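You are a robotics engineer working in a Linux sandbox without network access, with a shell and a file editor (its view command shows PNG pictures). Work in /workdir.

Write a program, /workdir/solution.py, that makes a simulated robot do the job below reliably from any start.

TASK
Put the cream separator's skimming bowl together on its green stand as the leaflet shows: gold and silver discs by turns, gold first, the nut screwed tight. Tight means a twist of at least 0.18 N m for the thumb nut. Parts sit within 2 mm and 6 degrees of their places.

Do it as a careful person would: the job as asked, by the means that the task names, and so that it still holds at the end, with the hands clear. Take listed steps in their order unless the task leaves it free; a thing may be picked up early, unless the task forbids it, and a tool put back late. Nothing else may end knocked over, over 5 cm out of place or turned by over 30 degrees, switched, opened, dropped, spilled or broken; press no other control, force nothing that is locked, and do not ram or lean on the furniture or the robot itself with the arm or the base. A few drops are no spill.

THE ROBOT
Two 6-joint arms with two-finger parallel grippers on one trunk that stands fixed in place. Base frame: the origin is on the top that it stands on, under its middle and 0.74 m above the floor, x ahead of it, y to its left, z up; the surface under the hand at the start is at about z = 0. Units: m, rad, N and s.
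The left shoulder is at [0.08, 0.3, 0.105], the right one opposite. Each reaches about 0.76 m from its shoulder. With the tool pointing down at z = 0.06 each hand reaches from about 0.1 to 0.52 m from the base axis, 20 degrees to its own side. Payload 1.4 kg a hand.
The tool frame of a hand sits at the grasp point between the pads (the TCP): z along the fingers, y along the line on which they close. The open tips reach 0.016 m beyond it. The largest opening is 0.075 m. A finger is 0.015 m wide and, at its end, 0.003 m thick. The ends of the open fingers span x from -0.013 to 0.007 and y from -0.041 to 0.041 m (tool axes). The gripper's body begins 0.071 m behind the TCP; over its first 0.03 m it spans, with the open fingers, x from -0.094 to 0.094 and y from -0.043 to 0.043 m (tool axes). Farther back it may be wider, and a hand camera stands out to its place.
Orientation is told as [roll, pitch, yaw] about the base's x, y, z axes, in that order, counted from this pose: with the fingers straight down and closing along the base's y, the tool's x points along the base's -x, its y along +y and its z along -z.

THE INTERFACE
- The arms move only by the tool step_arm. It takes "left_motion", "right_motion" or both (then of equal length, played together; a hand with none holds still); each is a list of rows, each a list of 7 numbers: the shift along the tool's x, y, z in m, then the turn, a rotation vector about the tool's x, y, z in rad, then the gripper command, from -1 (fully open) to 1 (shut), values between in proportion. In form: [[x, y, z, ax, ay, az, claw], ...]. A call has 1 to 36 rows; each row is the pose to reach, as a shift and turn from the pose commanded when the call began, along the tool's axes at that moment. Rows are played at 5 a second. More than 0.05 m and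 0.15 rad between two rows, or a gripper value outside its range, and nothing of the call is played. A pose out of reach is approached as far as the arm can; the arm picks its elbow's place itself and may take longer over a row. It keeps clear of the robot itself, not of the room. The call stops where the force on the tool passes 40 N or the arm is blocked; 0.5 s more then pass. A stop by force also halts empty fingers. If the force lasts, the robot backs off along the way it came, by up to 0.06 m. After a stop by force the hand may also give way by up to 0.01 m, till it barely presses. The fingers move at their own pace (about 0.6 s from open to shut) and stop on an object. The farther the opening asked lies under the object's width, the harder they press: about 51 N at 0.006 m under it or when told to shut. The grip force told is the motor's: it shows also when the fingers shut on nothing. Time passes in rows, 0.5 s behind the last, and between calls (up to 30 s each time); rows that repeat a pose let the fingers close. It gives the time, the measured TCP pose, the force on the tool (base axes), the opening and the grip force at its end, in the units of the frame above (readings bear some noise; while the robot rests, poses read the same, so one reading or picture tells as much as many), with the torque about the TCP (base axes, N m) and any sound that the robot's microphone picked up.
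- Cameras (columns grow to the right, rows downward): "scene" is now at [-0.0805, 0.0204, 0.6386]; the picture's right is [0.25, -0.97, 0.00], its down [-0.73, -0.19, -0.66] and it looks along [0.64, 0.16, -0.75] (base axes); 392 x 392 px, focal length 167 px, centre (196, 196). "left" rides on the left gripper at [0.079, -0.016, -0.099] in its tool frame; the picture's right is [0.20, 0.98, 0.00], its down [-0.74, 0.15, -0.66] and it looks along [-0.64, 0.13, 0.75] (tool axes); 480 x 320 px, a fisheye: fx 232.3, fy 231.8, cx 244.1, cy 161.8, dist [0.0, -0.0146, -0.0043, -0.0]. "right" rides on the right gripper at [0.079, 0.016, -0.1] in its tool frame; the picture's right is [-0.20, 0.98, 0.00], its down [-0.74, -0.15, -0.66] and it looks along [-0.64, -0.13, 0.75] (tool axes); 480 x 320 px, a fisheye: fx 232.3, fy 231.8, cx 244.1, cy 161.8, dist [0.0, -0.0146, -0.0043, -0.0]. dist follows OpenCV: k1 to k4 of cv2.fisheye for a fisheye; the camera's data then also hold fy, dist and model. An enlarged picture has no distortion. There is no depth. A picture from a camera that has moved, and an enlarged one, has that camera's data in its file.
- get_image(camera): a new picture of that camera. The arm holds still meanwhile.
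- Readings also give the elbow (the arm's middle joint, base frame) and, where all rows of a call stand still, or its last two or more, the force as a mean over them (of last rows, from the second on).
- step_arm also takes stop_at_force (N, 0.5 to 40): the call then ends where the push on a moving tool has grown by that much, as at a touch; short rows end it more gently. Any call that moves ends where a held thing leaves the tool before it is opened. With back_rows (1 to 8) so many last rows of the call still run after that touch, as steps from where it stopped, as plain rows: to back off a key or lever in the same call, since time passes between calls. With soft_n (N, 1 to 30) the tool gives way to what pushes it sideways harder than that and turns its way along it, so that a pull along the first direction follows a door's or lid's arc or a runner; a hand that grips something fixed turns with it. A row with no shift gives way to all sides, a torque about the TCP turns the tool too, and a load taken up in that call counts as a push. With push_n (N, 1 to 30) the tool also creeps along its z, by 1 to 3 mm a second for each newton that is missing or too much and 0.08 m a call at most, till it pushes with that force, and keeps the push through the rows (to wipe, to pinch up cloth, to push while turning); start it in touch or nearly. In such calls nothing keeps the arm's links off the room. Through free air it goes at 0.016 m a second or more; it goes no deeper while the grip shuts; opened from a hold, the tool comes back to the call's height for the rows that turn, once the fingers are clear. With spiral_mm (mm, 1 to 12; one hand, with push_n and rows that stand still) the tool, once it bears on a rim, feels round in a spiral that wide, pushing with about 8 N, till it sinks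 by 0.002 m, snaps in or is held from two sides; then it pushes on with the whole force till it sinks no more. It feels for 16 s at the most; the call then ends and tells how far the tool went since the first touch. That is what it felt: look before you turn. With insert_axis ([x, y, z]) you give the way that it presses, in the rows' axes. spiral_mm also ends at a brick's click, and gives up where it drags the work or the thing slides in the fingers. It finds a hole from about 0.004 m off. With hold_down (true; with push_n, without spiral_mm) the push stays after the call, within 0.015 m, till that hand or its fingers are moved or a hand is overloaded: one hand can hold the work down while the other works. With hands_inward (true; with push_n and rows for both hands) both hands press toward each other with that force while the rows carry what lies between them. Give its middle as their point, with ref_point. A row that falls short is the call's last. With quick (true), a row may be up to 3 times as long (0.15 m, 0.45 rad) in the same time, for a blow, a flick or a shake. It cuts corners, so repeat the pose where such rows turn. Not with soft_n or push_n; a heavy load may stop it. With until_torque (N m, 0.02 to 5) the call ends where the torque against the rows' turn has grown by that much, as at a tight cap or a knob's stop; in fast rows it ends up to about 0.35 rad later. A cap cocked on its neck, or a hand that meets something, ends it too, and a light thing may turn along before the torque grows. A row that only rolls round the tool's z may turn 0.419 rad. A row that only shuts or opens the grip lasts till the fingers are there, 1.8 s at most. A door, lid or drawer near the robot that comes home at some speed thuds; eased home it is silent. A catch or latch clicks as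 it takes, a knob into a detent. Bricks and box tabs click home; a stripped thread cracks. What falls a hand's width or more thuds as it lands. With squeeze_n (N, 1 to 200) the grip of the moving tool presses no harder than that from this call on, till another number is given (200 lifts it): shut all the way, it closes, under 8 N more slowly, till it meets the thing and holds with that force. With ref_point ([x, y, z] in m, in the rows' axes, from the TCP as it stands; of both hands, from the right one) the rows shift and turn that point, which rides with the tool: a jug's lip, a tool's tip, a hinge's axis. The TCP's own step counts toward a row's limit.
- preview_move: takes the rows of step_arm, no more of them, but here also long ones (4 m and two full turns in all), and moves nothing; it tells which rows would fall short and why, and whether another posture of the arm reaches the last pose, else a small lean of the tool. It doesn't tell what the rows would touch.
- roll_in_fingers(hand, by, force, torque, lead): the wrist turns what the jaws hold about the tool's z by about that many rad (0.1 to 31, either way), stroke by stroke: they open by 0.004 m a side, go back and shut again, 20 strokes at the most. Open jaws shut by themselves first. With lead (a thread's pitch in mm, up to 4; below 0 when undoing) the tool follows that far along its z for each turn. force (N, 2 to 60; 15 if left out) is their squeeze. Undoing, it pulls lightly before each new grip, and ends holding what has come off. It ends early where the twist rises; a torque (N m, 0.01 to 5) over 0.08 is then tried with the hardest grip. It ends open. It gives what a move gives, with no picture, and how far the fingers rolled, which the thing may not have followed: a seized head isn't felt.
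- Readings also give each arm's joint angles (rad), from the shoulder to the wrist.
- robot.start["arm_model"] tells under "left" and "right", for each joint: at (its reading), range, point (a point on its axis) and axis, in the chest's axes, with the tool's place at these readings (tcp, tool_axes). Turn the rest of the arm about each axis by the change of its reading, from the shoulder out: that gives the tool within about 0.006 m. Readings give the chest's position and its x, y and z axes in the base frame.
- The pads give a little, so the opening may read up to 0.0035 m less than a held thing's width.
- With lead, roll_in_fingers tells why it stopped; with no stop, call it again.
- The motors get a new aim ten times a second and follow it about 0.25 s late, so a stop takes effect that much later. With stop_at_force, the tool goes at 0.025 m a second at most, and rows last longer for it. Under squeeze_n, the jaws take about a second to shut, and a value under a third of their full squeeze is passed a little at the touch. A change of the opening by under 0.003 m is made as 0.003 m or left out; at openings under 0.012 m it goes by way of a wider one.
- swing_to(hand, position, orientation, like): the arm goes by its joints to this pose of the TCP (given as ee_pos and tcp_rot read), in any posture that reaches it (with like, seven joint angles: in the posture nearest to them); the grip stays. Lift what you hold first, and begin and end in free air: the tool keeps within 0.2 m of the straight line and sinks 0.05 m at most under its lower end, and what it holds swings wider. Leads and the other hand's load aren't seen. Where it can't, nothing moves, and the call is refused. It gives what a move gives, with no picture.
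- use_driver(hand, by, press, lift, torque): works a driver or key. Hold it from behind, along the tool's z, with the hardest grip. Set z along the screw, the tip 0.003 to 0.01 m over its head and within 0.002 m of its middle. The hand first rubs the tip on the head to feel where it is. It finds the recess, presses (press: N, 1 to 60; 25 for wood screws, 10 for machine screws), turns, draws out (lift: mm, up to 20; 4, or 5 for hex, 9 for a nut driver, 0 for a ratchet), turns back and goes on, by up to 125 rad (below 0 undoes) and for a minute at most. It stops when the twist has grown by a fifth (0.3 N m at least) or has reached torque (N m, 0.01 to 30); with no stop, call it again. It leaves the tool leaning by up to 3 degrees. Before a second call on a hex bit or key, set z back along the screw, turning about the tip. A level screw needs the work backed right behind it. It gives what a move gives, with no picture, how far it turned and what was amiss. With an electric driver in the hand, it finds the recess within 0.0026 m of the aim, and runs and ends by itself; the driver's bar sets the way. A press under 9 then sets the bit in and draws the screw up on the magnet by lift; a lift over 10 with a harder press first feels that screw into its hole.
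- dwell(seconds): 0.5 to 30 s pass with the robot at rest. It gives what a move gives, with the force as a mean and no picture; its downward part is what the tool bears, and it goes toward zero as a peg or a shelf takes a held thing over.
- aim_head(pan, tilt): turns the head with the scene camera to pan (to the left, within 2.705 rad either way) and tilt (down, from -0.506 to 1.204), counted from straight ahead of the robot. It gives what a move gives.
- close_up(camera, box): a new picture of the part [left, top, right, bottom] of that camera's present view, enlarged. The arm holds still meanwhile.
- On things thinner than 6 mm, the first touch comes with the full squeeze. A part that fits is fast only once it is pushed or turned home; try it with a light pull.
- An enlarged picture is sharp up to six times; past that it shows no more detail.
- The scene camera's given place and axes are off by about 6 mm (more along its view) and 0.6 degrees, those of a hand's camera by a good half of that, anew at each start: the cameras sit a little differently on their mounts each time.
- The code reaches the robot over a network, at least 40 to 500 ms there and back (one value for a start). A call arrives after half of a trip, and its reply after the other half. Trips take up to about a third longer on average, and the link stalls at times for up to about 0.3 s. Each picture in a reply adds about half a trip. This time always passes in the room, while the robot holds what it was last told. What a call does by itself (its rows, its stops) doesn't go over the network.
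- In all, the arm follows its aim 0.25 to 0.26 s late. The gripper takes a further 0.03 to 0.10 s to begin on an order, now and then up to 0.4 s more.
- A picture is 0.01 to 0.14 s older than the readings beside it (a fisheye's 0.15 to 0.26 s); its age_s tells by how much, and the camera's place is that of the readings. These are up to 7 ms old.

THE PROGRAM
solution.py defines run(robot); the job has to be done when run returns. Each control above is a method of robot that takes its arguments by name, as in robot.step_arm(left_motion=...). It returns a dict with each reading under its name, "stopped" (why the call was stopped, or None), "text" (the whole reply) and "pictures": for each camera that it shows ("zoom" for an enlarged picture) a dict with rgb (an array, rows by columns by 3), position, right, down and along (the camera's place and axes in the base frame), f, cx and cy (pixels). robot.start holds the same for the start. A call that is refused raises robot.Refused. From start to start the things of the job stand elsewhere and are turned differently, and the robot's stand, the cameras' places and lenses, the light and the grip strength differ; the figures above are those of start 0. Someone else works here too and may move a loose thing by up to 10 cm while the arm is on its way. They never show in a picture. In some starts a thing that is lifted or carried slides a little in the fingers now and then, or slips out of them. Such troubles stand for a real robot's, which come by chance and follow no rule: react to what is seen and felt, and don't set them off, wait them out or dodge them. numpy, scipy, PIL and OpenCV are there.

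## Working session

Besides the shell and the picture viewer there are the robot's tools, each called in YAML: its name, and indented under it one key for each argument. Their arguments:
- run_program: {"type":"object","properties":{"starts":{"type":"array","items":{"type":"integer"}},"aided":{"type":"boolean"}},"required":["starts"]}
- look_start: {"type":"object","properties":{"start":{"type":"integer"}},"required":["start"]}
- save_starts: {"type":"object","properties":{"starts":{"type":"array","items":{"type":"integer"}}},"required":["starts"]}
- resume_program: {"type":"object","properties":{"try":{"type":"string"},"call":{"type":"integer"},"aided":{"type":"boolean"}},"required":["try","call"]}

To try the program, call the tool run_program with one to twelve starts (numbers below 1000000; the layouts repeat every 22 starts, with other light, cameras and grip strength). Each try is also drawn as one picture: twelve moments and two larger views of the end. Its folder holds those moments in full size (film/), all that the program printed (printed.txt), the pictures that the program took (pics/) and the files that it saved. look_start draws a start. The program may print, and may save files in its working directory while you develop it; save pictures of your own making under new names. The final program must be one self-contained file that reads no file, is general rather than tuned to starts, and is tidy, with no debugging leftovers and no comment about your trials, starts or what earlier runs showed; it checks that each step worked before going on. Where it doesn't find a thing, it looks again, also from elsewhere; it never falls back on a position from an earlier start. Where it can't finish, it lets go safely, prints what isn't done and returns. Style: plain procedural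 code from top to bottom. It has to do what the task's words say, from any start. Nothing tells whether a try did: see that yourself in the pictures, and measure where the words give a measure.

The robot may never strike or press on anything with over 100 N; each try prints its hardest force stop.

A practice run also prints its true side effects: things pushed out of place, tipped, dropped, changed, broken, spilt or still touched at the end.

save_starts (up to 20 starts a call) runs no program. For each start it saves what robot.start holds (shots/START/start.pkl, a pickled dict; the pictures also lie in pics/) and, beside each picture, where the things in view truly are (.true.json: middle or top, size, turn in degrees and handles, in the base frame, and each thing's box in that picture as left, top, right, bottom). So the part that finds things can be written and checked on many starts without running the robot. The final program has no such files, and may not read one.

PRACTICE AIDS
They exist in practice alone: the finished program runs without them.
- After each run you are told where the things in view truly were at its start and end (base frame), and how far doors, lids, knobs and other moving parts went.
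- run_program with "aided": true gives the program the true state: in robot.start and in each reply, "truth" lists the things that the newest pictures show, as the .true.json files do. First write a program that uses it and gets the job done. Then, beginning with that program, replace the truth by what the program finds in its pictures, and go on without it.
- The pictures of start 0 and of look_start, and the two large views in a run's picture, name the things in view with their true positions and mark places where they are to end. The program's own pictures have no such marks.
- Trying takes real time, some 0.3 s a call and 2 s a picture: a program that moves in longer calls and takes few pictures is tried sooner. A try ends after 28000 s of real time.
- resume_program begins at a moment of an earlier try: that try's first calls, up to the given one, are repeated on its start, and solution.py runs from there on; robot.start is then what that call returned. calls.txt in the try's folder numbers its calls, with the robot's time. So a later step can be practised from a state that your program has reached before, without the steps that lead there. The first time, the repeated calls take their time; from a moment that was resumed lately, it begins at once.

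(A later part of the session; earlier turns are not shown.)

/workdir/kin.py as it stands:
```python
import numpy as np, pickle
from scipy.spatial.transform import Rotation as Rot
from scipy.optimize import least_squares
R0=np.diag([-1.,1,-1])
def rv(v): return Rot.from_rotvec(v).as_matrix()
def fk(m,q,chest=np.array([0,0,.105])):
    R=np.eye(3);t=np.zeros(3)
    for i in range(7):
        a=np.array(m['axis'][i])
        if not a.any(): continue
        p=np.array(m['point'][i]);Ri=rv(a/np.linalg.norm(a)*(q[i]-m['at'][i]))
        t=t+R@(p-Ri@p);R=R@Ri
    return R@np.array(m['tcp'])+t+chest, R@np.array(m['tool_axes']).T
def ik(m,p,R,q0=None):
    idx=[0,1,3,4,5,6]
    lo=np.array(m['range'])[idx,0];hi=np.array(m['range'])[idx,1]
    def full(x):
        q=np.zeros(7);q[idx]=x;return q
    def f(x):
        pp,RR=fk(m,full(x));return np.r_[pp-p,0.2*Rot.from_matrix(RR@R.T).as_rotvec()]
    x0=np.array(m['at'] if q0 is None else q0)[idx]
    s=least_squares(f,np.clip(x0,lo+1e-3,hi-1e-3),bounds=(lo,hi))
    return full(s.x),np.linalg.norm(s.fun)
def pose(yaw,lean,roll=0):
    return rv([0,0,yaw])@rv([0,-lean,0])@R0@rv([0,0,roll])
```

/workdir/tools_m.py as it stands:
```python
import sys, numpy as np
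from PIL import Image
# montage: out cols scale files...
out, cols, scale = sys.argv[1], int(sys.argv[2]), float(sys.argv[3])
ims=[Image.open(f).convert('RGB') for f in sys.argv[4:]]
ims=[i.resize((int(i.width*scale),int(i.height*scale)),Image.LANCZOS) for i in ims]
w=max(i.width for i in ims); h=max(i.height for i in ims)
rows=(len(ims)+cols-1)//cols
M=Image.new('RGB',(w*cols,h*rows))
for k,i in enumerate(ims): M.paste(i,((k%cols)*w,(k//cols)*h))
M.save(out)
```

View /workdir/tmp/a.png

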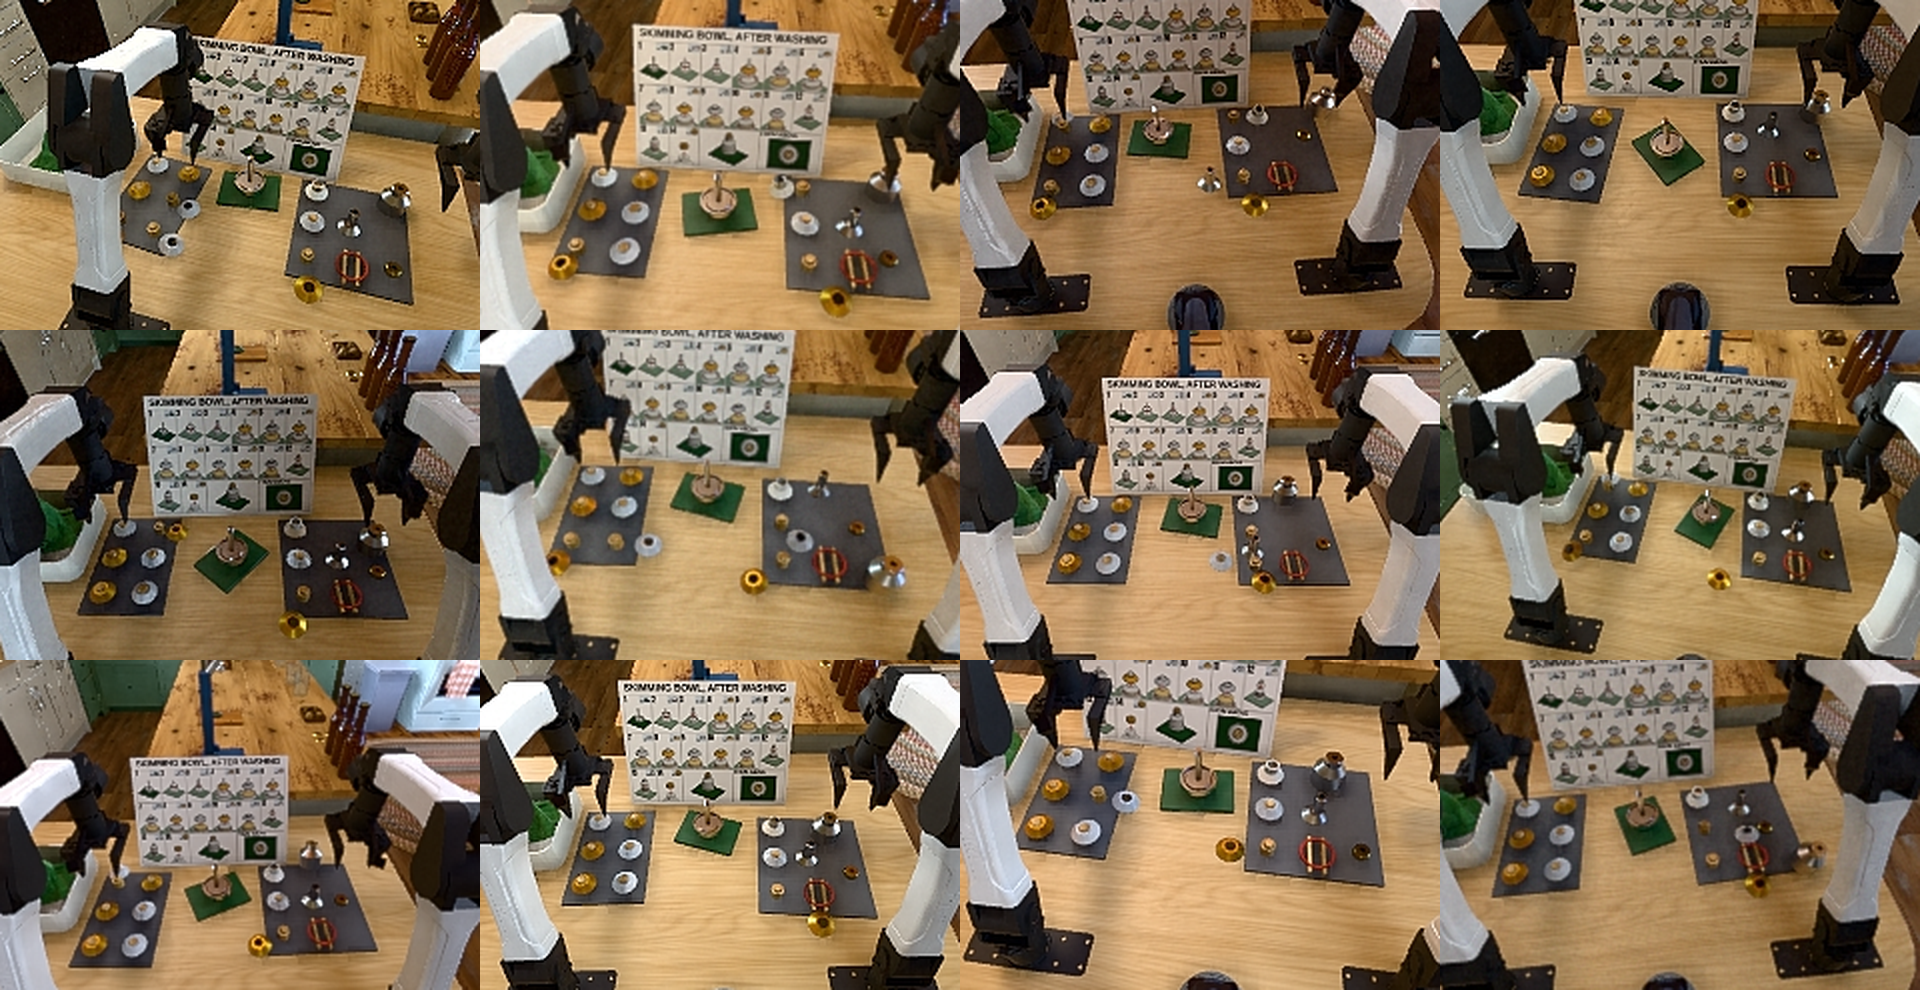

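```bash
cd /workdir; cat > solution.py <<'E'
import numpy as np, pickle, os, time
from scipy.spatial.transform import Rotation as Rot
R0=np.diag([-1.,1,-1])
def rv(v): return Rot.from_rotvec(v).as_matrix()
def pose(yaw,lean,roll=0): return rv([0,0,yaw])@rv([0,-lean,0])@R0@rv([0,0,roll])
def read(r,h): return np.array(r[h+'_ee_pos']), Rot.from_euler('xyz',r[h+'_tcp_rot']).as_matrix()@R0
def run(robot):
    print(os.getcwd(), os.listdir('.'), os.path.exists('/workdir/kin.py'))
    last=robot.start
    cmd={h:read(last,h) for h in('left','right')}
    log=[]
    def go(h,p,R,claw=-1,hold=0,step=0.03):
        nonlocal last
        p0,Rc=cmd[h]
        d=Rc.T@(np.array(p)-p0); w=Rot.from_matrix(Rc.T@R).as_rotvec()
        n=int(max(1,np.ceil(np.linalg.norm(d)/step),np.ceil(np.linalg.norm(w)/0.12)))
        rows=[[*(d*k/n),*(w*k/n),claw] for k in list(range(1,n+1))+[n]*hold]
        t=time.time()
        last=robot.step_arm(**{h+'_motion':rows})
        cmd[h]=(np.array(p),R)
        pm,Rm=read(last,h)
        print(h,np.round(p,4),'err',np.round((pm-p)*1e3,1),np.round(np.degrees(Rot.from_matrix(Rm@R.T).as_rotvec()),1),last['stopped'],last[h+'_contact_force'],last['clock'],list(last['pictures']),'%.1f'%(time.time()-t))
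    def shot(h,box,tag):
        t=time.time()
        r=robot.close_up(camera=h,box=box)
        log.append((tag,h,dict(last,pictures=None),r))
        print('shot',tag,time.time()-t)
    go('right',[.3,-.3,.17],pose(0,0))
    print(last['text'])
    p=np.array([.32,.1,.2]);yaw=np.arctan2(.042-.3,.37-.06)
    go('left',[.33,.25,.2],pose(0,.3))
    go('left',[.36,.05,.17],pose(yaw,.35))
    shot('left',[84,0,404,320],'a');print(log[-1][3]['text'],log[-1][3].keys())
    shot('left',[164,0,324,160],'b')
    shot('left',[0,0,480,320],'c')
    robot.get_image(camera='left')
    robot.close_up(camera='scene',box=[120,70,220,170])
    p=np.array([.36,.05,.17])
    for ax in range(3):
        for s in [1,1,1,1,1,-1,-1,-1,-1,-1,-1,-1,-1,1,1,1]:
            p=p+np.eye(3)[ax]*s*0.001
            go('left',p,pose(yaw,.35))
    go('left',p,pose(yaw,.35),hold=5)
    pickle.dump(log,open('log.pkl','wb'))
E
```

```text
(no output)
```

run_program:
  starts: [1]
  aided: true

```text
start 1: the program ran to its end; ended at 51 s after 57 calls; force stops 0; side effects: none; picture: runs/004_start1/film.png
truly, at the start (base frame, m): bowl stand middle [0.37, 0.042, 0.061], turned -94.0 degrees; rubber ring middle [0.215, -0.213, 0.02], turned -92.0 degrees; distributor middle [0.405, -0.207, 0.037], turned 120.0 degrees; studded disc middle [0.235, 0.294, 0.026], turned -90.0 degrees; plain disc middle [0.326, 0.205, 0.026], turned -50.0 degrees; studded disc middle [0.416, 0.206, 0.026], turned -10.0 degrees; plain disc middle [0.219, 0.152, 0.014], turned -20.0 degrees; studded disc middle [0.165, -0.066, 0.012], turned 172.0 degrees; plain disc middle [0.466, 0.296, 0.015], turned 180.0 degrees; studded disc middle [0.325, 0.295, 0.026], turned 150.0 degrees; plain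 disc middle [0.31, -0.081, 0.014], turned 174.0 degrees; dividing disc middle [0.398, -0.129, 0.033], turned -92.0 degrees; bowl hood middle [0.395, -0.292, 0.042], turned -79.0 degrees; thumb nut middle [0.298, -0.269, 0.015], turned 179.0 degrees; disc board middle [0.326, 0.25, 0.019], turned -90.0 degrees; hood board middle [0.305, -0.212, 0.019], turned -92.0 degrees
truly, at the end (base frame, m): bowl stand middle [0.37, 0.042, 0.061], turned -94.0 degrees; rubber ring middle [0.215, -0.213, 0.02], turned -92.0 degrees; distributor middle [0.405, -0.207, 0.037], turned 120.0 degrees; studded disc middle [0.235, 0.294, 0.026], turned -90.0 degrees; plain disc middle [0.326, 0.205, 0.026], turned -50.0 degrees; studded disc middle [0.416, 0.206, 0.026], turned -10.0 degrees; plain disc middle [0.219, 0.152, 0.014], turned -20.0 degrees; studded disc middle [0.165, -0.066, 0.012], turned 172.0 degrees; plain disc middle [0.466, 0.296, 0.015], turned 180.0 degrees; studded disc middle [0.325, 0.295, 0.026], turned 150.0 degrees; plain disc middle [0.31, -0.081, 0.014], turned 174.0 degrees; dividing disc middle [0.398, -0.129, 0.033], turned -92.0 degrees; bowl hood middle [0.395, -0.292, 0.042], turned -79.0 degrees; thumb nut middle [0.298, -0.269, 0.015], turned 179.0 degrees; hood board middle [0.305, -0.212, 0.019], turned -92.0 degrees; bowl leaflet middle [0.568, 0.04, 0.133], turned -90.0 degrees
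 -0.3, 0.4] 27.0 [] 2.8
left [0.36  0.052 0.17 ] err [0.4 1.  0.3] [ 0.4 -0.3  0.4] None [-3.4, 3.2, -2.2] 27.9 [] 3.5
left [0.36  0.051 0.17 ] err [1.2 1.2 1. ] [ 0.3 -0.4  0.4] None [-4.5, 3.8, -3.6] 28.9 [] 2.9
left [0.36 0.05 0.17] err [0.5 1.5 0.5] [ 0.3 -0.4  0.2] None [-3.5, 4.0, -2.9] 29.8 [] 3.1
left [0.36  0.049 0.17 ] err [0.9 1.  1.5] [ 0.2 -0.5  0. ] None [-4.4, 4.1, -2.5] 30.7 [] 3.0
left [0.36  0.048 0.17 ] err [0.5 1.5 1.1] [ 0.3 -0.4 -0. ] None [-3.2, 3.5, -3.4] 31.6 [] 2.7
left [0.36  0.047 0.17 ] err [0.  1.  0.8] [ 0.3 -0.4 -0.2] None [-4.4, 4.4, -3.9] 32.5 [] 2.9
left [0.36  0.048 0.17 ] err [0.4 0.5 0.9] [ 0.3 -0.4 -0.2] None [-3.0, 3.4, -1.5] 33.3 [] 3.4
left [0.36  0.049 0.17 ] err [0.2 0.1 0.5] [ 0.3 -0.4 -0. ] None [2.3, -1.0, 2.2] 34.2 [] 2.8
left [0.36 0.05 0.17] err [0.8 0.1 0.1] [ 0.3 -0.4  0.1] None [2.5, -1.6, 1.7] 35.1 [] 2.9
left [0.36  0.05  0.171] err [ 0.8  0.  -0.7] [ 0.3 -0.4  0.1] None [-1.3, 0.9, -1.7] 36.0 [] 3.0
left [0.36  0.05  0.172] err [ 0.9 -0.1 -1.5] [ 0.3 -0.4  0.1] None [-1.8, 1.5, -2.9] 36.9 [] 3.1
left [0.36  0.05  0.173] err [ 1.3 -0.7 -0.4] [ 0.2 -0.6  0.1] None [-3.8, 2.5, -2.2] 37.8 [] 3.0
left [0.36  0.05  0.174] err [ 1.6 -0.3 -0.4] [ 0.2 -0.6  0.1] None [-3.4, 2.0, -4.0] 38.7 [] 3.5
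left [0.36  0.05  0.175] err [ 1.1 -0.9 -0.4] [ 0.2 -0.6  0.1] None [-3.4, 2.5, -3.5] 39.6 [] 2.9
left [0.36  0.05  0.174] err [ 1.2 -0.2  0.5] [ 0.2 -0.6  0.1] None [-0.1, -0.1, 0.3] 40.5 [] 2.9
left [0.36  0.05  0.173] err [ 1.  -0.1  1. ] [ 0.2 -0.5  0.1] None [1.0, -0.2, 1.6] 41.3 [] 2.9
left [0.36  0.05  0.172] err [0.4 0.2 1.2] [ 0.3 -0.4  0.1] None [1.7, -2.0, 2.5] 42.2 [] 2.8
left [0.36  0.05  0.171] err [-0.3  1.3  0.3] [ 0.6 -0.   0.2] None [2.2, -1.9, 2.0] 43.1 [] 2.9
left [0.36 0.05 0.17] err [-1.2  1.7  0.2] [0.7 0.1 0.1] None [2.5, -3.1, 1.7] 44.0 [] 3.5
left [0.36  0.05  0.169] err [-1.1  1.3  0.4] [0.7 0.  0.1] None [3.1, -2.1, 2.2] 44.9 [] 3.1
left [0.36  0.05  0.168] err [-1.   1.2 -0.1] [0.7 0.1 0.1] None [2.6, -2.9, 1.7] 45.7 [] 3.2
left [0.36  0.05  0.167] err [-1.   1.8 -0.8] [0.8 0.2 0.1] None [2.9, -2.2, 2.0] 46.6 [] 2.9
left [0.36  0.05  0.168] err [-1.   1.3 -1.8] [0.8 0.2 0.1] None [-1.1, 0.2, -2.2] 47.5 [] 3.0
left [0.36  0.05  0.169] err [-0.4  1.2 -1.8] [0.7 0.  0.1] None [-0.7, 0.3, -1.7] 48.4 [] 2.9
left [0.36 0.05 0.17] err [-0.1  0.3 -1.2] [ 0.5 -0.2  0.1] None [-0.5, 1.2, -1.9] 49.3 [] 3.5
left [0.36 0.05 0.17] err [ 0.7 -0.3 -0.2] [ 0.3 -0.3  0. ] None [-2.3, 2.1, -2.1] 51.2 [] 5.9
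```

```bash
cd /workdir; R=runs/004_start1; ls $R $R/pics; head -c 5500 $R/printed.txt | cut -c1-400; P=$R/pics; python3 tools_m.py tmp/a.png 3 1.4 $P/00[1-9]*.png
```

```text
runs/004_start1:
calls.txt
film
film.png
log.pkl
pics
printed.txt
solution.py

runs/004_start1/pics:
000_left.json
000_left.png
000_right.json
000_right.png
000_scene.json
000_scene.png
004_zoom.json
004_zoom.png
006_zoom.json
006_zoom.png
007_zoom.json
007_zoom.png
008_left.json
008_left.png
009_zoom.json
009_zoom.png
/workdir/runs/004_start1 ['.link', 'solution.py', 'printed.txt', 'pics'] True
right [ 0.3  -0.3   0.17] err [ 3.5  1.4 -1.4] [ 0.4 -0.5 -0.3] None [2.1, 0.0, 1.4] 1.4 [] 4.9
clock: 1.4
left_ee_pos: [0.3998, 0.2964, 0.1301]
left_tcp_rot: [-0.009, -0.009, 0.007]
left_contact_force: [-0.7, 0.2, 1.1]
left_wrist_torque: [0.01, -0.02, 0.01]
left_gripper_width: 0.0749
left_gripper_force: 0.0
left_joint angles: [0.005, 0.433, 0.0, 1.274, 1.426, 1.562, 0.012]
left_elbow: [0.191, 0.299, 0.3451]
right_ee_pos: [0.3035, -0.2986, 0.1686]
right_tcp_rot: [0.007, -0.009, -0.005]
right_contact_force: [2.1, 0.0, 1.4]
right_wrist_torque: [0.07, -0.08, -0.09]
right_gripper_width: 0.0749
right_gripper_force: 0.1
right_joint angles: [0.0, 0.063, 0.0, 1.585, 1.485, 1.564, 0.005]
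right_elbow: [0.097, -0.3002, 0.3691]
right joints allow a turn about the tool's z of: [2.094, -2.094]
chest position: [0.0001, -0.0, 0.105]
chest axes: [[1.0, 0.0, 0.0], [0.0, 1.0, 0.0], [0.0, 0.0, 1.0]]
head pan, tilt: [-0.017, 1.084]
left [0.33 0.25 0.2 ] err [-2.  -1.5 -0.8] [-0.4  0.9 -1. ] None [2.5, -0.3, 2.8] 2.9 [] 4.7
left [0.36 0.05 0.17] err [-1.6  1.5 -1.3] [0.4 0.1 1.1] None [-2.9, 2.8, -2.9] 5.0 [] 6.6
shot a 3.0923707485198975
0.94 times; it has an f, cx and cy of its own dict_keys(['stopped', 'text', '0.94 times; it has an f, cx and cy of its own', 'truth', 'pictures'])
shot b 2.6950347423553467
shot c 2.842787027359009
left [0.361 0.05  0.17 ] err [-0.9  0.4  0.3] [ 0.3 -0.3  0.6] None [-4.5, 2.7, -3.6] 7.2 [] 3.3
left [0.362 0.05  0.17 ] err [-0.7 -0.1  0.6] [ 0.2 -0.3  0.5] None [-5.4, 1.8, -3.3] 8.1 [] 3.1
left [0.363 0.05  0.17 ] err [0.  0.1 0.5] [ 0.3 -0.4  0.6] None [-4.7, 3.5, -3.5] 9.0 [] 3.1
left [0.364 0.05  0.17 ] err [-0.6 -0.3  0.1] [ 0.3 -0.4  0.5] None [-4.6, 3.4, -2.4] 9.9 [] 2.8
left [0.365 0.05  0.17 ] err [ 0.1 -0.3 -0.3] [ 0.3 -0.4  0.6] None [-4.6, 3.5, -3.0] 10.8 [] 2.9
left [0.364 0.05  0.17 ] err [ 1.1 -0.2 -0.1] [ 0.3 -0.4  0.6] None [-2.1, 1.5, -1.8] 11.7 [] 3.8
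left [0.363 0.05  0.17 ] err [ 1.8 -0.4  0. ] [ 0.2 -0.4  0.5] None [1.4, -1.5, 1.1] 12.6 [] 3.0
left [0.362 0.05  0.17 ] err [ 1.6 -0.4 -0.9] [ 0.3 -0.4  0.5] None [3.5, -3.2, 2.3] 13.5 [] 3.2
left [0.361 0.05  0.17 ] err [ 1.6 -0.5 -1. ] [ 0.5 -0.2  0.4] None [4.8, -3.2, 1.8] 14.4 [] 2.9
left [0.36 0.05 0.17] err [ 2.1  0.  -1.4] [ 0.5 -0.2  0.4] None [4.4, -4.0, 2.9] 15.3 [] 2.8
left [0.359 0.05  0.17 ] err [ 1.1  1.1 -1.7] [ 0.6 -0.   0.2] None [5.4, -3.8, 2.8] 16.2 [] 2.8
left [0.358 0.05  0.17 ] err [ 1.   0.6 -0.6] [ 0.6 -0.1  0.1] None [4.3, -3.8, 3.1] 17.1 [] 3.5
left [0.357 0.05  0.17 ] err [ 1.1  0.3 -0.8] [ 0.5 -0.1  0.1] None [5.0, -3.6, 3.0] 18.0 [] 2.9
left [0.358 0.05  0.17 ] err [ 0.2  0.4 -0.9] [ 0.6 -0.   0. ] None [-0.1, 0.3, -1.1] 18.9 [] 2.7
left [0.359 0.05  0.17 ] err [ 0.4  0.7 -0.5] [ 0.4 -0.1  0.2] None [-3.3, 2.0, -2.6] 19.8 [] 2.7
left [0.36 0.05 0.17] err [-0.1  1.6 -0.4] [ 0.5 -0.2  0.4] None [-1.5, 1.5, -1.0] 20.7 [] 3.3
left [0.36  0.051 0.17 ] err [ 0.2  1.  -0.3] [ 0.5 -0.2  0.4] None [2.1, -2.4, 1.7] 21.6 [] 2.7
left [0.36  0.052 0.17 ] err [ 0.3  0.2 -0.5] [ 0.5 -0.2  0.5] None [2.7, -3.4, 2.2] 22.5 [] 3.5
left [0.36  0.053 0.17 ] err [-0.5  0.9 -1.6] [0.7 0.  0.6] None [4.0, -3.7, 3.4] 23.4 [] 3.0
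left [0.36  0.054 0.17 ] err [ 0.3  1.  -1.8] [0.7 0.  0.6] None [0.7, -1.2, -0.5] 24.4 [] 3.0
left [0.36  0.055 0.17 ] err [ 0.9  0.7 -1.3] [0.7 0.  0.6] None [4.3, -3.9, 1.5] 25.3 [] 2.8
left [0.36  0.054 0.17 ] err [ 0.6  1.2 -1.5] [0.7 0.  0.5] None [0.4, -0.3, -0.6] 26.1 [] 2.9
left [0.36  0.053 0.17 ] err [ 0.1  1.7 -1.5] [0.7 0.  0.5] None [0.2, -0.3, 0.4] 27.0 [] 2.8
left [0.36  0.052 0.17 ] err [0.4 1.  0.3] [ 0.4 -0.3  0.4] None [-3.4, 3.2, -2.2] 27.9 [] 3.5
left [0.36  0.051 0.17 ] err [1.2 1.2 1. ] [ 0.3 -0.4  0.4] None [-4.5, 3.8, -3.6] 28.9 [] 2.9
left [0.36 0.05 0.17] err [0.5 1.5 0.5] [ 0.3 -0.4  0.2] None [-3.5, 4.0, -2.9] 29.8 [] 3.1
left [0.36  0.049 0.17 ] err [0.9 1.  1.5] [ 0.2 -0.5  0. ] None [-4.4, 4.1, -2.5] 30.7 [] 3.0
left [0.36  0.048 0.17 ] err [0.5 1.5 1.1] [ 0.3 -0.4 -0. ] None [-3.2, 3.5, -3.4] 31.6 [] 2.7
left [0.36  0.047 0.17 ] err [0.  1.  0.8] [ 0.3 -0.4 -0.2] None [-4.4, 4.4, -3.9] 32.5 [] 2.9
left [0.36  0.048 0.17 ] err [0.4 0.5 0.9] [ 0.3 -0.4 -0.2] None [-3.0, 3.4, -1.5] 33.3 [] 3.4
left [0.36  0.049 0.17 ] err [0.2 0.1 0.5] [ 0.3 -0.4 -0. ] None [2.3, -1.0, 2.2] 34.2 [] 2.8
left [0.36 0.05 0.17] err [0.8 0.1 0.1] [ 0.3 -0.4  0.1] None [2.5, -1.6, 1.7] 35.1 [] 2.9
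left [0.36  0.05  0.171] err [ 0.8  0.  -0.7] [ 0.3 -0.4  0.1] None [-1.3, 0.9, -1.7] 36.0 [] 3.0
left [0.36  0.05  0.172] err [ 0.9 -0.1 -1.5] [ 0.3 -0.4  0.1] None [-1.8, 1.5, -2.9] 36.9 [] 3.1
left [0.36  0.05  0.173] err [ 1.3 -0.7 -0.4] [ 0.2 -0.6  0.1] None [-3.8, 2.5, -2.2] 37.8 [] 3.0
left [0.36  0.05  0.174] err [ 1.6 -0.3 -0.4] [ 0.2 -0.6  0.1] None [-3.4, 2.0, -4.0] 38.7 [] 3.5
left [0.36  0.05  0.175] err [ 1.1 -0.9 -0.4] [ 0.2 -0.6  0.1] None [-3.4, 2.5, -3.5] 39.6 [] 2.9
left [0.36  0.05  0.174] err [ 1.2 -0.2  0.5] [ 0.2 -0.6  0.1] None [-0.1, -0.1, 0.3] 40.5 [] 2.9
left [0.36  0.05  0.173] err [ 1.  -0.1  1. ] [ 0.2 -0.5  0.1] None [1.0, -0.2, 1.6] 41.3 [] 2.9
left [0.36  0.05  0.172] err [0.4 0.2 1.2] [ 0.3 -0.4  0.1] None [1.7, -2.0, 2.5] 42.2 [] 2.8
left [0.36  0.05  0.171] err [-0.3  1.3  0.3] [ 0.6 -0.   0.2] None [2.2, -1.9, 2.0] 43.1 [] 2.9
left [0.36 0.05 0.17] err [-1.2  1.7  0.2] [0.7 0.1 0.1] None [2.5, -3.1, 1.7] 44.0 [] 3.5
left [0.36  0.05  0.169] err [-1.1  1.3  0.4] [0.7 0.  0.1] N
```

View /workdir/tmp/a.png

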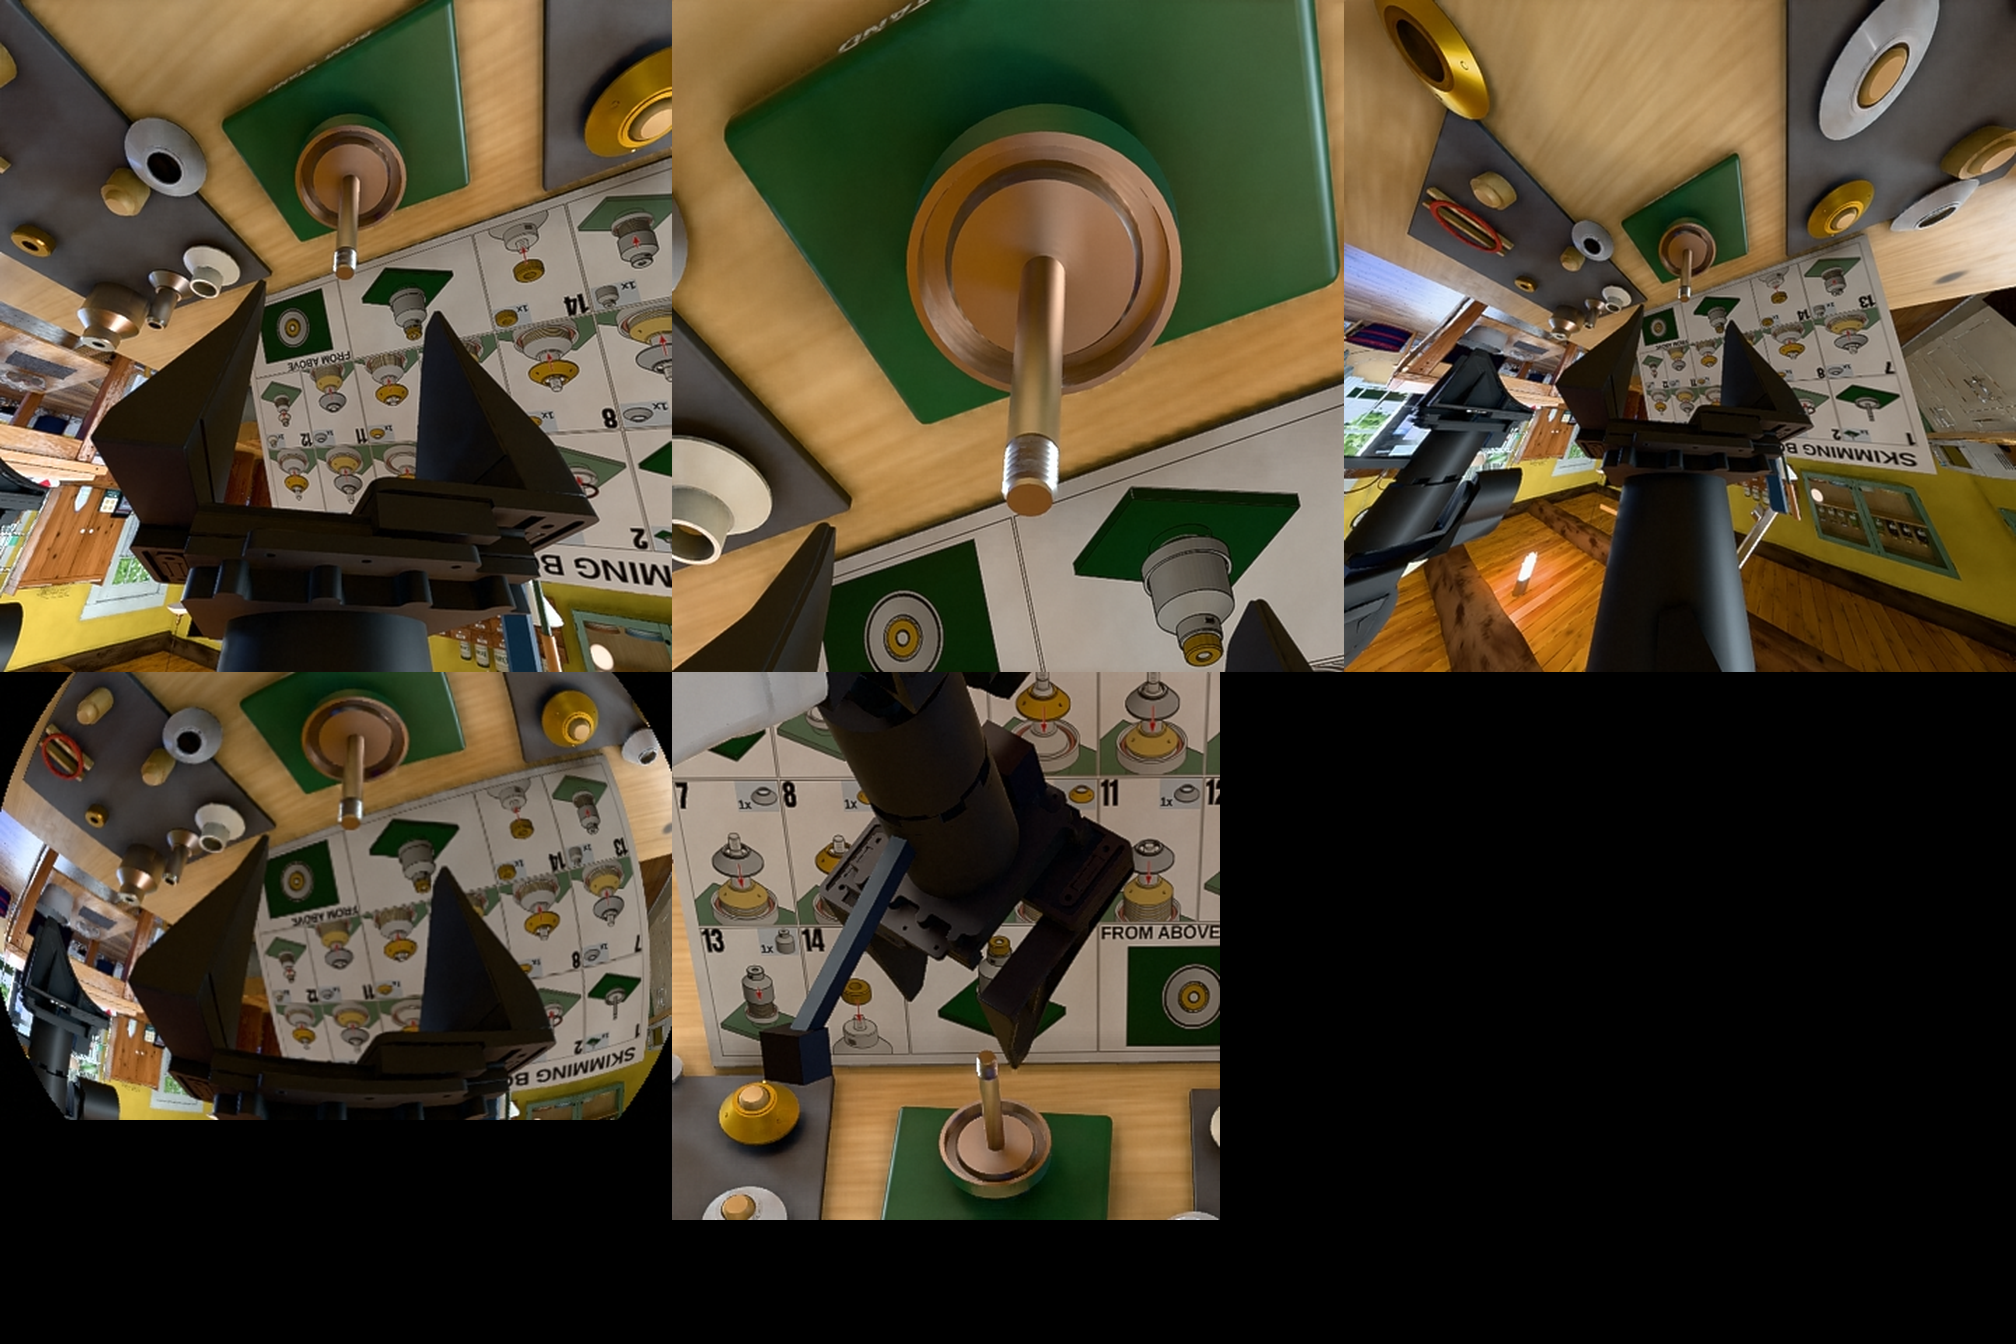

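```bash
cd /workdir; R=runs/004_start1; for f in $R/pics/00[4-9]*.json; do cat $f; echo; done; python3 - <<'E'
import pickle,numpy as np
log=pickle.load(open('runs/004_start1/log.pkl','rb'))
print({k:v for k,v in log[0][2].items() if k not in('text','truth')})
print(log[0][3]['truth'][:3] if isinstance(log[0][3]['truth'],list) else log[0][3]['truth'])
import json
for s in range(6):
    for c in('left','right'):
        j=json.load(open(f'shots/{s}/pics/000_{c}.json'));print(s,c,j['f'],j['fy'],j['cx'],j['cy'],j['dist'])
from kin import *
for s in range(4):
    d=pickle.load(open(f'shots/{s}/start.pkl','rb'))
    for h in('left','right'):
        p=np.array(d[h+'_ee_pos']);R=Rot.from_euler('xyz',d[h+'_tcp_rot']).as_matrix()@R0
        c=d['pictures'][h]
        pf,Rf=fk(d['arm_model'][h],d[h+'_joint angles'])
        print(s,h,np.round(R.T@(c['position']-p),4),np.round(R.T@c['along'],3),np.round(R.T@c['right'],3),np.round(pf-p,4))
E
```

```text
{"position": [0.2645, 0.1051, 0.235], "right": [0.4705, 0.8802, -0.0611], "down": [0.458, -0.1845, 0.8697], "along": [0.7543, -0.4371, -0.4899], "f": 219.5, "cx": 240.1, "cy": 244.4, "age_s": 0.18}
{"position": [0.2647, 0.1052, 0.2351], "right": [0.4718, 0.8796, -0.0607], "down": [0.457, -0.1851, 0.8701], "along": [0.7541, -0.4382, -0.4892], "f": 541.7, "cx": 240.1, "cy": 483.9, "age_s": 0.184}
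{"position": [0.2648, 0.1052, 0.2351], "right": [0.472, 0.8795, -0.0607], "down": [0.4569, -0.1852, 0.8701], "along": [0.7541, -0.4383, -0.4892], "f": 111.9, "cx": 239.8, "cy": 239.8, "age_s": 0.177}
{"position": [0.2648, 0.1052, 0.2351], "right": [0.472, 0.8795, -0.0607], "down": [0.4568, -0.1851, 0.8701], "along": [0.7541, -0.4384, -0.4891], "f": 232.3, "cx": 244.1, "cy": 161.8, "fy": 231.8, "dist": [0.0, -0.0146, -0.0043, -0.0], "model": "fisheye", "age_s": 0.194}
{"position": [-0.0931, -0.0012, 0.6209], "right": [-0.0178, -0.9998, 0.0], "down": [-0.8839, 0.0157, -0.4674], "along": [0.4673, -0.0083, -0.8841], "f": 791.1, "cx": 297.9, "cy": 493.9, "age_s": 0.075}
{'stopped': None, 'clock': 5.0, 'left_ee_pos': [0.3584, 0.0515, 0.1687], 'left_tcp_rot': [0.005, -0.344, -0.677], 'left_contact_force': [-2.9, 2.8, -2.9], 'left_wrist_torque': [0.08, 0.03, 0.06], 'left_gripper_width': 0.0749, 'left_gripper_force': 0.2, 'left_joint angles': [0.696, 0.318, 0.0, 1.278, 1.203, 1.581, 0.019], 'left_elbow': [0.1379, 0.2339, 0.3559], 'right_ee_pos': [0.3023, -0.2986, 0.1685], 'right_tcp_rot': [0.007, -0.005, -0.003], 'right_contact_force': [3.2, 1.2, 2.1], 'right_wrist_torque': [0.05, -0.05, -0.03], 'right_gripper_width': 0.0749, 'right_gripper_force': 0.0, 'right_joint angles': [0.0, 0.061, 0.0, 1.588, 1.487, 1.564, 0.005], 'right_elbow': [0.096, -0.2999, 0.3692], "left joints allow a turn about the tool's z of": [2.094, -2.094], 'chest position': [0.0001, -0.0, 0.105], 'chest axes': [[1.0, 0.0, 0.0], [0.0, 1.0, 0.0], [0.0, 0.0, 1.0]], 'head pan, tilt': [-0.017, 1.084], 'pictures': None}
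[{'name': 'bowl stand', 'centre': [0.37, 0.042, 0.061], 'size': [0.15, 0.11, 0.121], 'yaw': -94.0, 'tilt': 0, 'foot_top_z': [0.0, 0.121]}, {'name': 'rubber ring', 'centre': [0.215, -0.213, 0.02], 'size': [0.064, 0.062, 0.005], 'yaw': -92.0, 'tilt': 0, 'foot_top_z': [0.017, 0.022]}, {'name': 'distributor', 'centre': [0.405, -0.207, 0.037], 'size': [0.049, 0.049, 0.058], 'yaw': 120.0, 'tilt': 0, 'foot_top_z': [0.008, 0.066]}]
0 left 232.3 231.8 244.1 161.8 [0.0, -0.0146, -0.0043, -0.0]
0 right 232.3 231.8 244.1 161.8 [0.0, -0.0146, -0.0043, -0.0]
1 left 232.3 231.8 244.1 161.8 [0.0, -0.0146, -0.0043, -0.0]
1 right 232.3 231.8 244.1 161.8 [0.0, -0.0146, -0.0043, -0.0]
2 left 232.3 231.8 244.1 161.8 [0.0, -0.0146, -0.0043, -0.0]
2 right 232.3 231.8 244.1 161.8 [0.0, -0.0146, -0.0043, -0.0]
3 left 232.3 231.8 244.1 161.8 [0.0, -0.0146, -0.0043, -0.0]
3 right 232.3 231.8 244.1 161.8 [0.0, -0.0146, -0.0043, -0.0]
4 left 232.3 231.8 244.1 161.8 [0.0, -0.0146, -0.0043, -0.0]
4 right 232.3 231.8 244.1 161.8 [0.0, -0.0146, -0.0043, -0.0]
5 left 232.3 231.8 244.1 161.8 [0.0, -0.0146, -0.0043, -0.0]
5 right 232.3 231.8 244.1 161.8 [0.0, -0.0146, -0.0043, -0.0]
0 left [ 0.079  -0.0167 -0.0986] [-0.643  0.133  0.754] [0.203 0.979 0.001] [-0.0001  0.0002  0.0002]
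0 right [ 0.0789  0.017  -0.0996] [-0.643 -0.134  0.754] [-0.202  0.979  0.002] [ 0.0005  0.     -0.0002]
1 left [ 0.0791 -0.0169 -0.0985] [-0.644  0.135  0.753] [ 0.203  0.979 -0.002] [-0.0005 -0.0003  0.0002]
1 right [ 0.0786  0.0165 -0.0998] [-0.644 -0.132  0.754] [-0.203  0.979 -0.001] [-0.0002 -0.0003 -0.0001]
2 left [ 0.0788 -0.0168 -0.0986] [-0.644  0.135  0.753] [ 0.203  0.979 -0.002] [-0.0003  0.0002  0.    ]
2 right [ 0.0789  0.0167 -0.0999] [-0.643 -0.131  0.755] [-0.201  0.98  -0.002] [-0.0002 -0.0007 -0.0002]
3 left [ 0.0795 -0.0163 -0.0987] [-0.643  0.134  0.754] [ 0.204  0.979 -0.001] [ 0.0001 -0.0001 -0.0002]
3 right [ 0.0791  0.0158 -0.0997] [-0.643 -0.132  0.754] [-0.202  0.979 -0.001] [ 0.0001 -0.0007 -0.0004]
```

```bash
cd /workdir
cat > dev.py <<'E'
import numpy as np, pickle, time
from scipy.spatial.transform import Rotation as Rot
from kin import *
SY={'left':.3,'right':-.3}
def read(r,h): return np.array(r[h+'_ee_pos']), Rot.from_euler('xyz',r[h+'_tcp_rot']).as_matrix()@R0
class Dev:
    def __init__(s,robot):
        s.r=robot;s.last=robot.start;s.log=[];s.M=robot.start.get('arm_model') or pickle.load(open('/workdir/shots/0/start.pkl','rb'))['arm_model']
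        s.cmd={h:read(s.last,h) for h in SY};s.claw={h:-1 for h in SY}
        s.mount={}
        d=pickle.load(open('/workdir/shots/0/start.pkl','rb'))
        for h in SY:
            p,R=read(d,h);c=d['pictures'][h]
            s.mount[h]=(R.T@(c['position']-p),R.T@np.c_[c['right'],c['down'],c['along']])
    def go(s,hold=0,step=0.045,quiet=False,kw={},**T):
        n=1;D={}
        for h,(p,R) in T.items():
            p0,Rc=s.cmd[h];d=Rc.T@(np.array(p)-p0); w=Rot.from_matrix(Rc.T@R).as_rotvec();D[h]=d,w
            n=int(max(n,np.ceil(np.linalg.norm(d)/step),np.ceil(np.linalg.norm(w)/0.14)))
        a={h+'_motion':[[*(d*k/n),*(w*k/n),s.claw[h]] for k in list(range(1,n+1))+[n]*hold] for h,(d,w) in D.items()}
        s.last=s.r.step_arm(**a,**kw)
        for h,(p,R) in T.items():
            s.cmd[h]=(np.array(p),R)
            if not quiet: s.rep(h)
            if s.last['stopped']: s.cmd[h]=read(s.last,h)
    def rep(s,h):
        p,R=s.cmd[h];pm,Rm=read(s.last,h)
        print(h,np.round(p,4),'err',np.round((pm-p)*1e3,1),np.round(np.degrees(Rot.from_matrix(Rm@R.T).as_rotvec()),1),s.last['stopped'],s.last[h+'_contact_force'],s.last[h+'_gripper_width'],s.last['clock'])
    def shot(s,h,P,rad,tag):
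        p,R=read(s.last,h);c=p+R@s.mount[h][0];A=R@s.mount[h][1]
        v=A.T@(np.array(P)-c);d=np.linalg.norm(v);th=np.arccos(v[2]/d);u=v[:2]/max(1e-9,np.hypot(*v[:2]))*th*232+[244,162]
        k=232*rad/d
        box=[int(max(0,u[0]-k)),int(max(0,u[1]-k)),int(min(480,u[0]+k)),int(min(320,u[1]+k))]
        s.zoom(h,box,tag)
    def zoom(s,h,box,tag):
        try: r=s.r.close_up(camera=h,box=box)
        except Exception as e: print('refused',tag,box,e);return
        s.log.append(dict(tag=tag,cam=h,box=box,state={k:v for k,v in s.last.items() if k!='pictures'},pic=r['pictures']['zoom'],truth=r.get('truth')))
    def save(s): pickle.dump(s.log,open('log.pkl','wb'))
E
cat > solution.py <<'E'
import sys; sys.path.insert(0,'/workdir')
from dev import *
def run(robot):
    t0=time.time()
    D=Dev(robot);T=[o for o in robot.start['truth']]
    seen={};parts=[]
    for o in T:
        if not any(o['name']==q['name'] and o['centre']==q['centre'] for q in parts): parts.append(o)
    st=[o for o in parts if o['name']=='bowl stand'][0]
    rng=np.random.default_rng(int(st['centre'][0]*1e3+st['centre'][1]*1e4))
    D.go(left=([.24,.5,.2],pose(.85,.2)),right=([.24,-.5,.2],pose(-.85,.2)))
    for k in range(3):
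        D.last=robot.dwell(seconds=.5);D.rep('left')
    robot.aim_head(pan=0,tilt=0.95)
    c=robot.get_image(camera='scene')['pictures']['scene']
    A=np.c_[c['right'],c['down'],c['along']]
    for x,y in[(.36,.3),(.36,0.03),(.36,-.24)]:
        v=A.T@(np.array([x,y,0])-c['position']);u=v[:2]/v[2]*c['f']+196;k=c['f']*.27
        D.zoom('scene',[int(u[0]-k),int(u[1]-k),int(u[0]+k),int(u[1]+k)],'survey')
    for h in SY: D.zoom(h,[150,80,340,240],'fingers')
    jobs={h:[] for h in SY}
    for o in parts:
        if 'board' in o['name'] or 'leaflet' in o['name'] or 'stand' in o['name']: continue
        jobs['left' if o['centre'][1]>.05 else 'right'].append(o)
    jobs['left']+= [st]*(len(jobs['right'])-len(jobs['left']))
    for h in SY: jobs[h].sort(key=lambda o:(o is st,-abs(o['centre'][1])) if h=='left' else -o['centre'][1])
    for k in range(len(jobs['right'])):
        tg={}
        for h in SY:
            o=jobs[h][k];c=np.array(o['centre'])
            yaw=np.arctan2(c[1]-SY[h],c[0]-.06)
            p=np.array([c[0],c[1],max(.1,o['foot_top_z'][1]+.035)+(rng.uniform(0,.03) if o is st else 0)])
            lean=rng.uniform(.1,.5);yaw+=rng.uniform(-.4,.4)
            while ik(D.M[h],p,pose(yaw,lean))[1]>3e-4 and lean<.8: lean+=.08
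            tg[h]=(p,pose(yaw,lean))
        if k==0: D.go(**{h:(tg[h][0]+[0,0,.06],tg[h][1]) for h in SY})
        D.go(hold=1,**tg)
        for h in SY:
            o=jobs[h][k]
            D.shot(h,o['centre'],.085 if o is st else .055,o['name']);D.log[-1]['obj']=o
    D.save()
    print('real',time.time()-t0)
E
```

```text
(no output)
```

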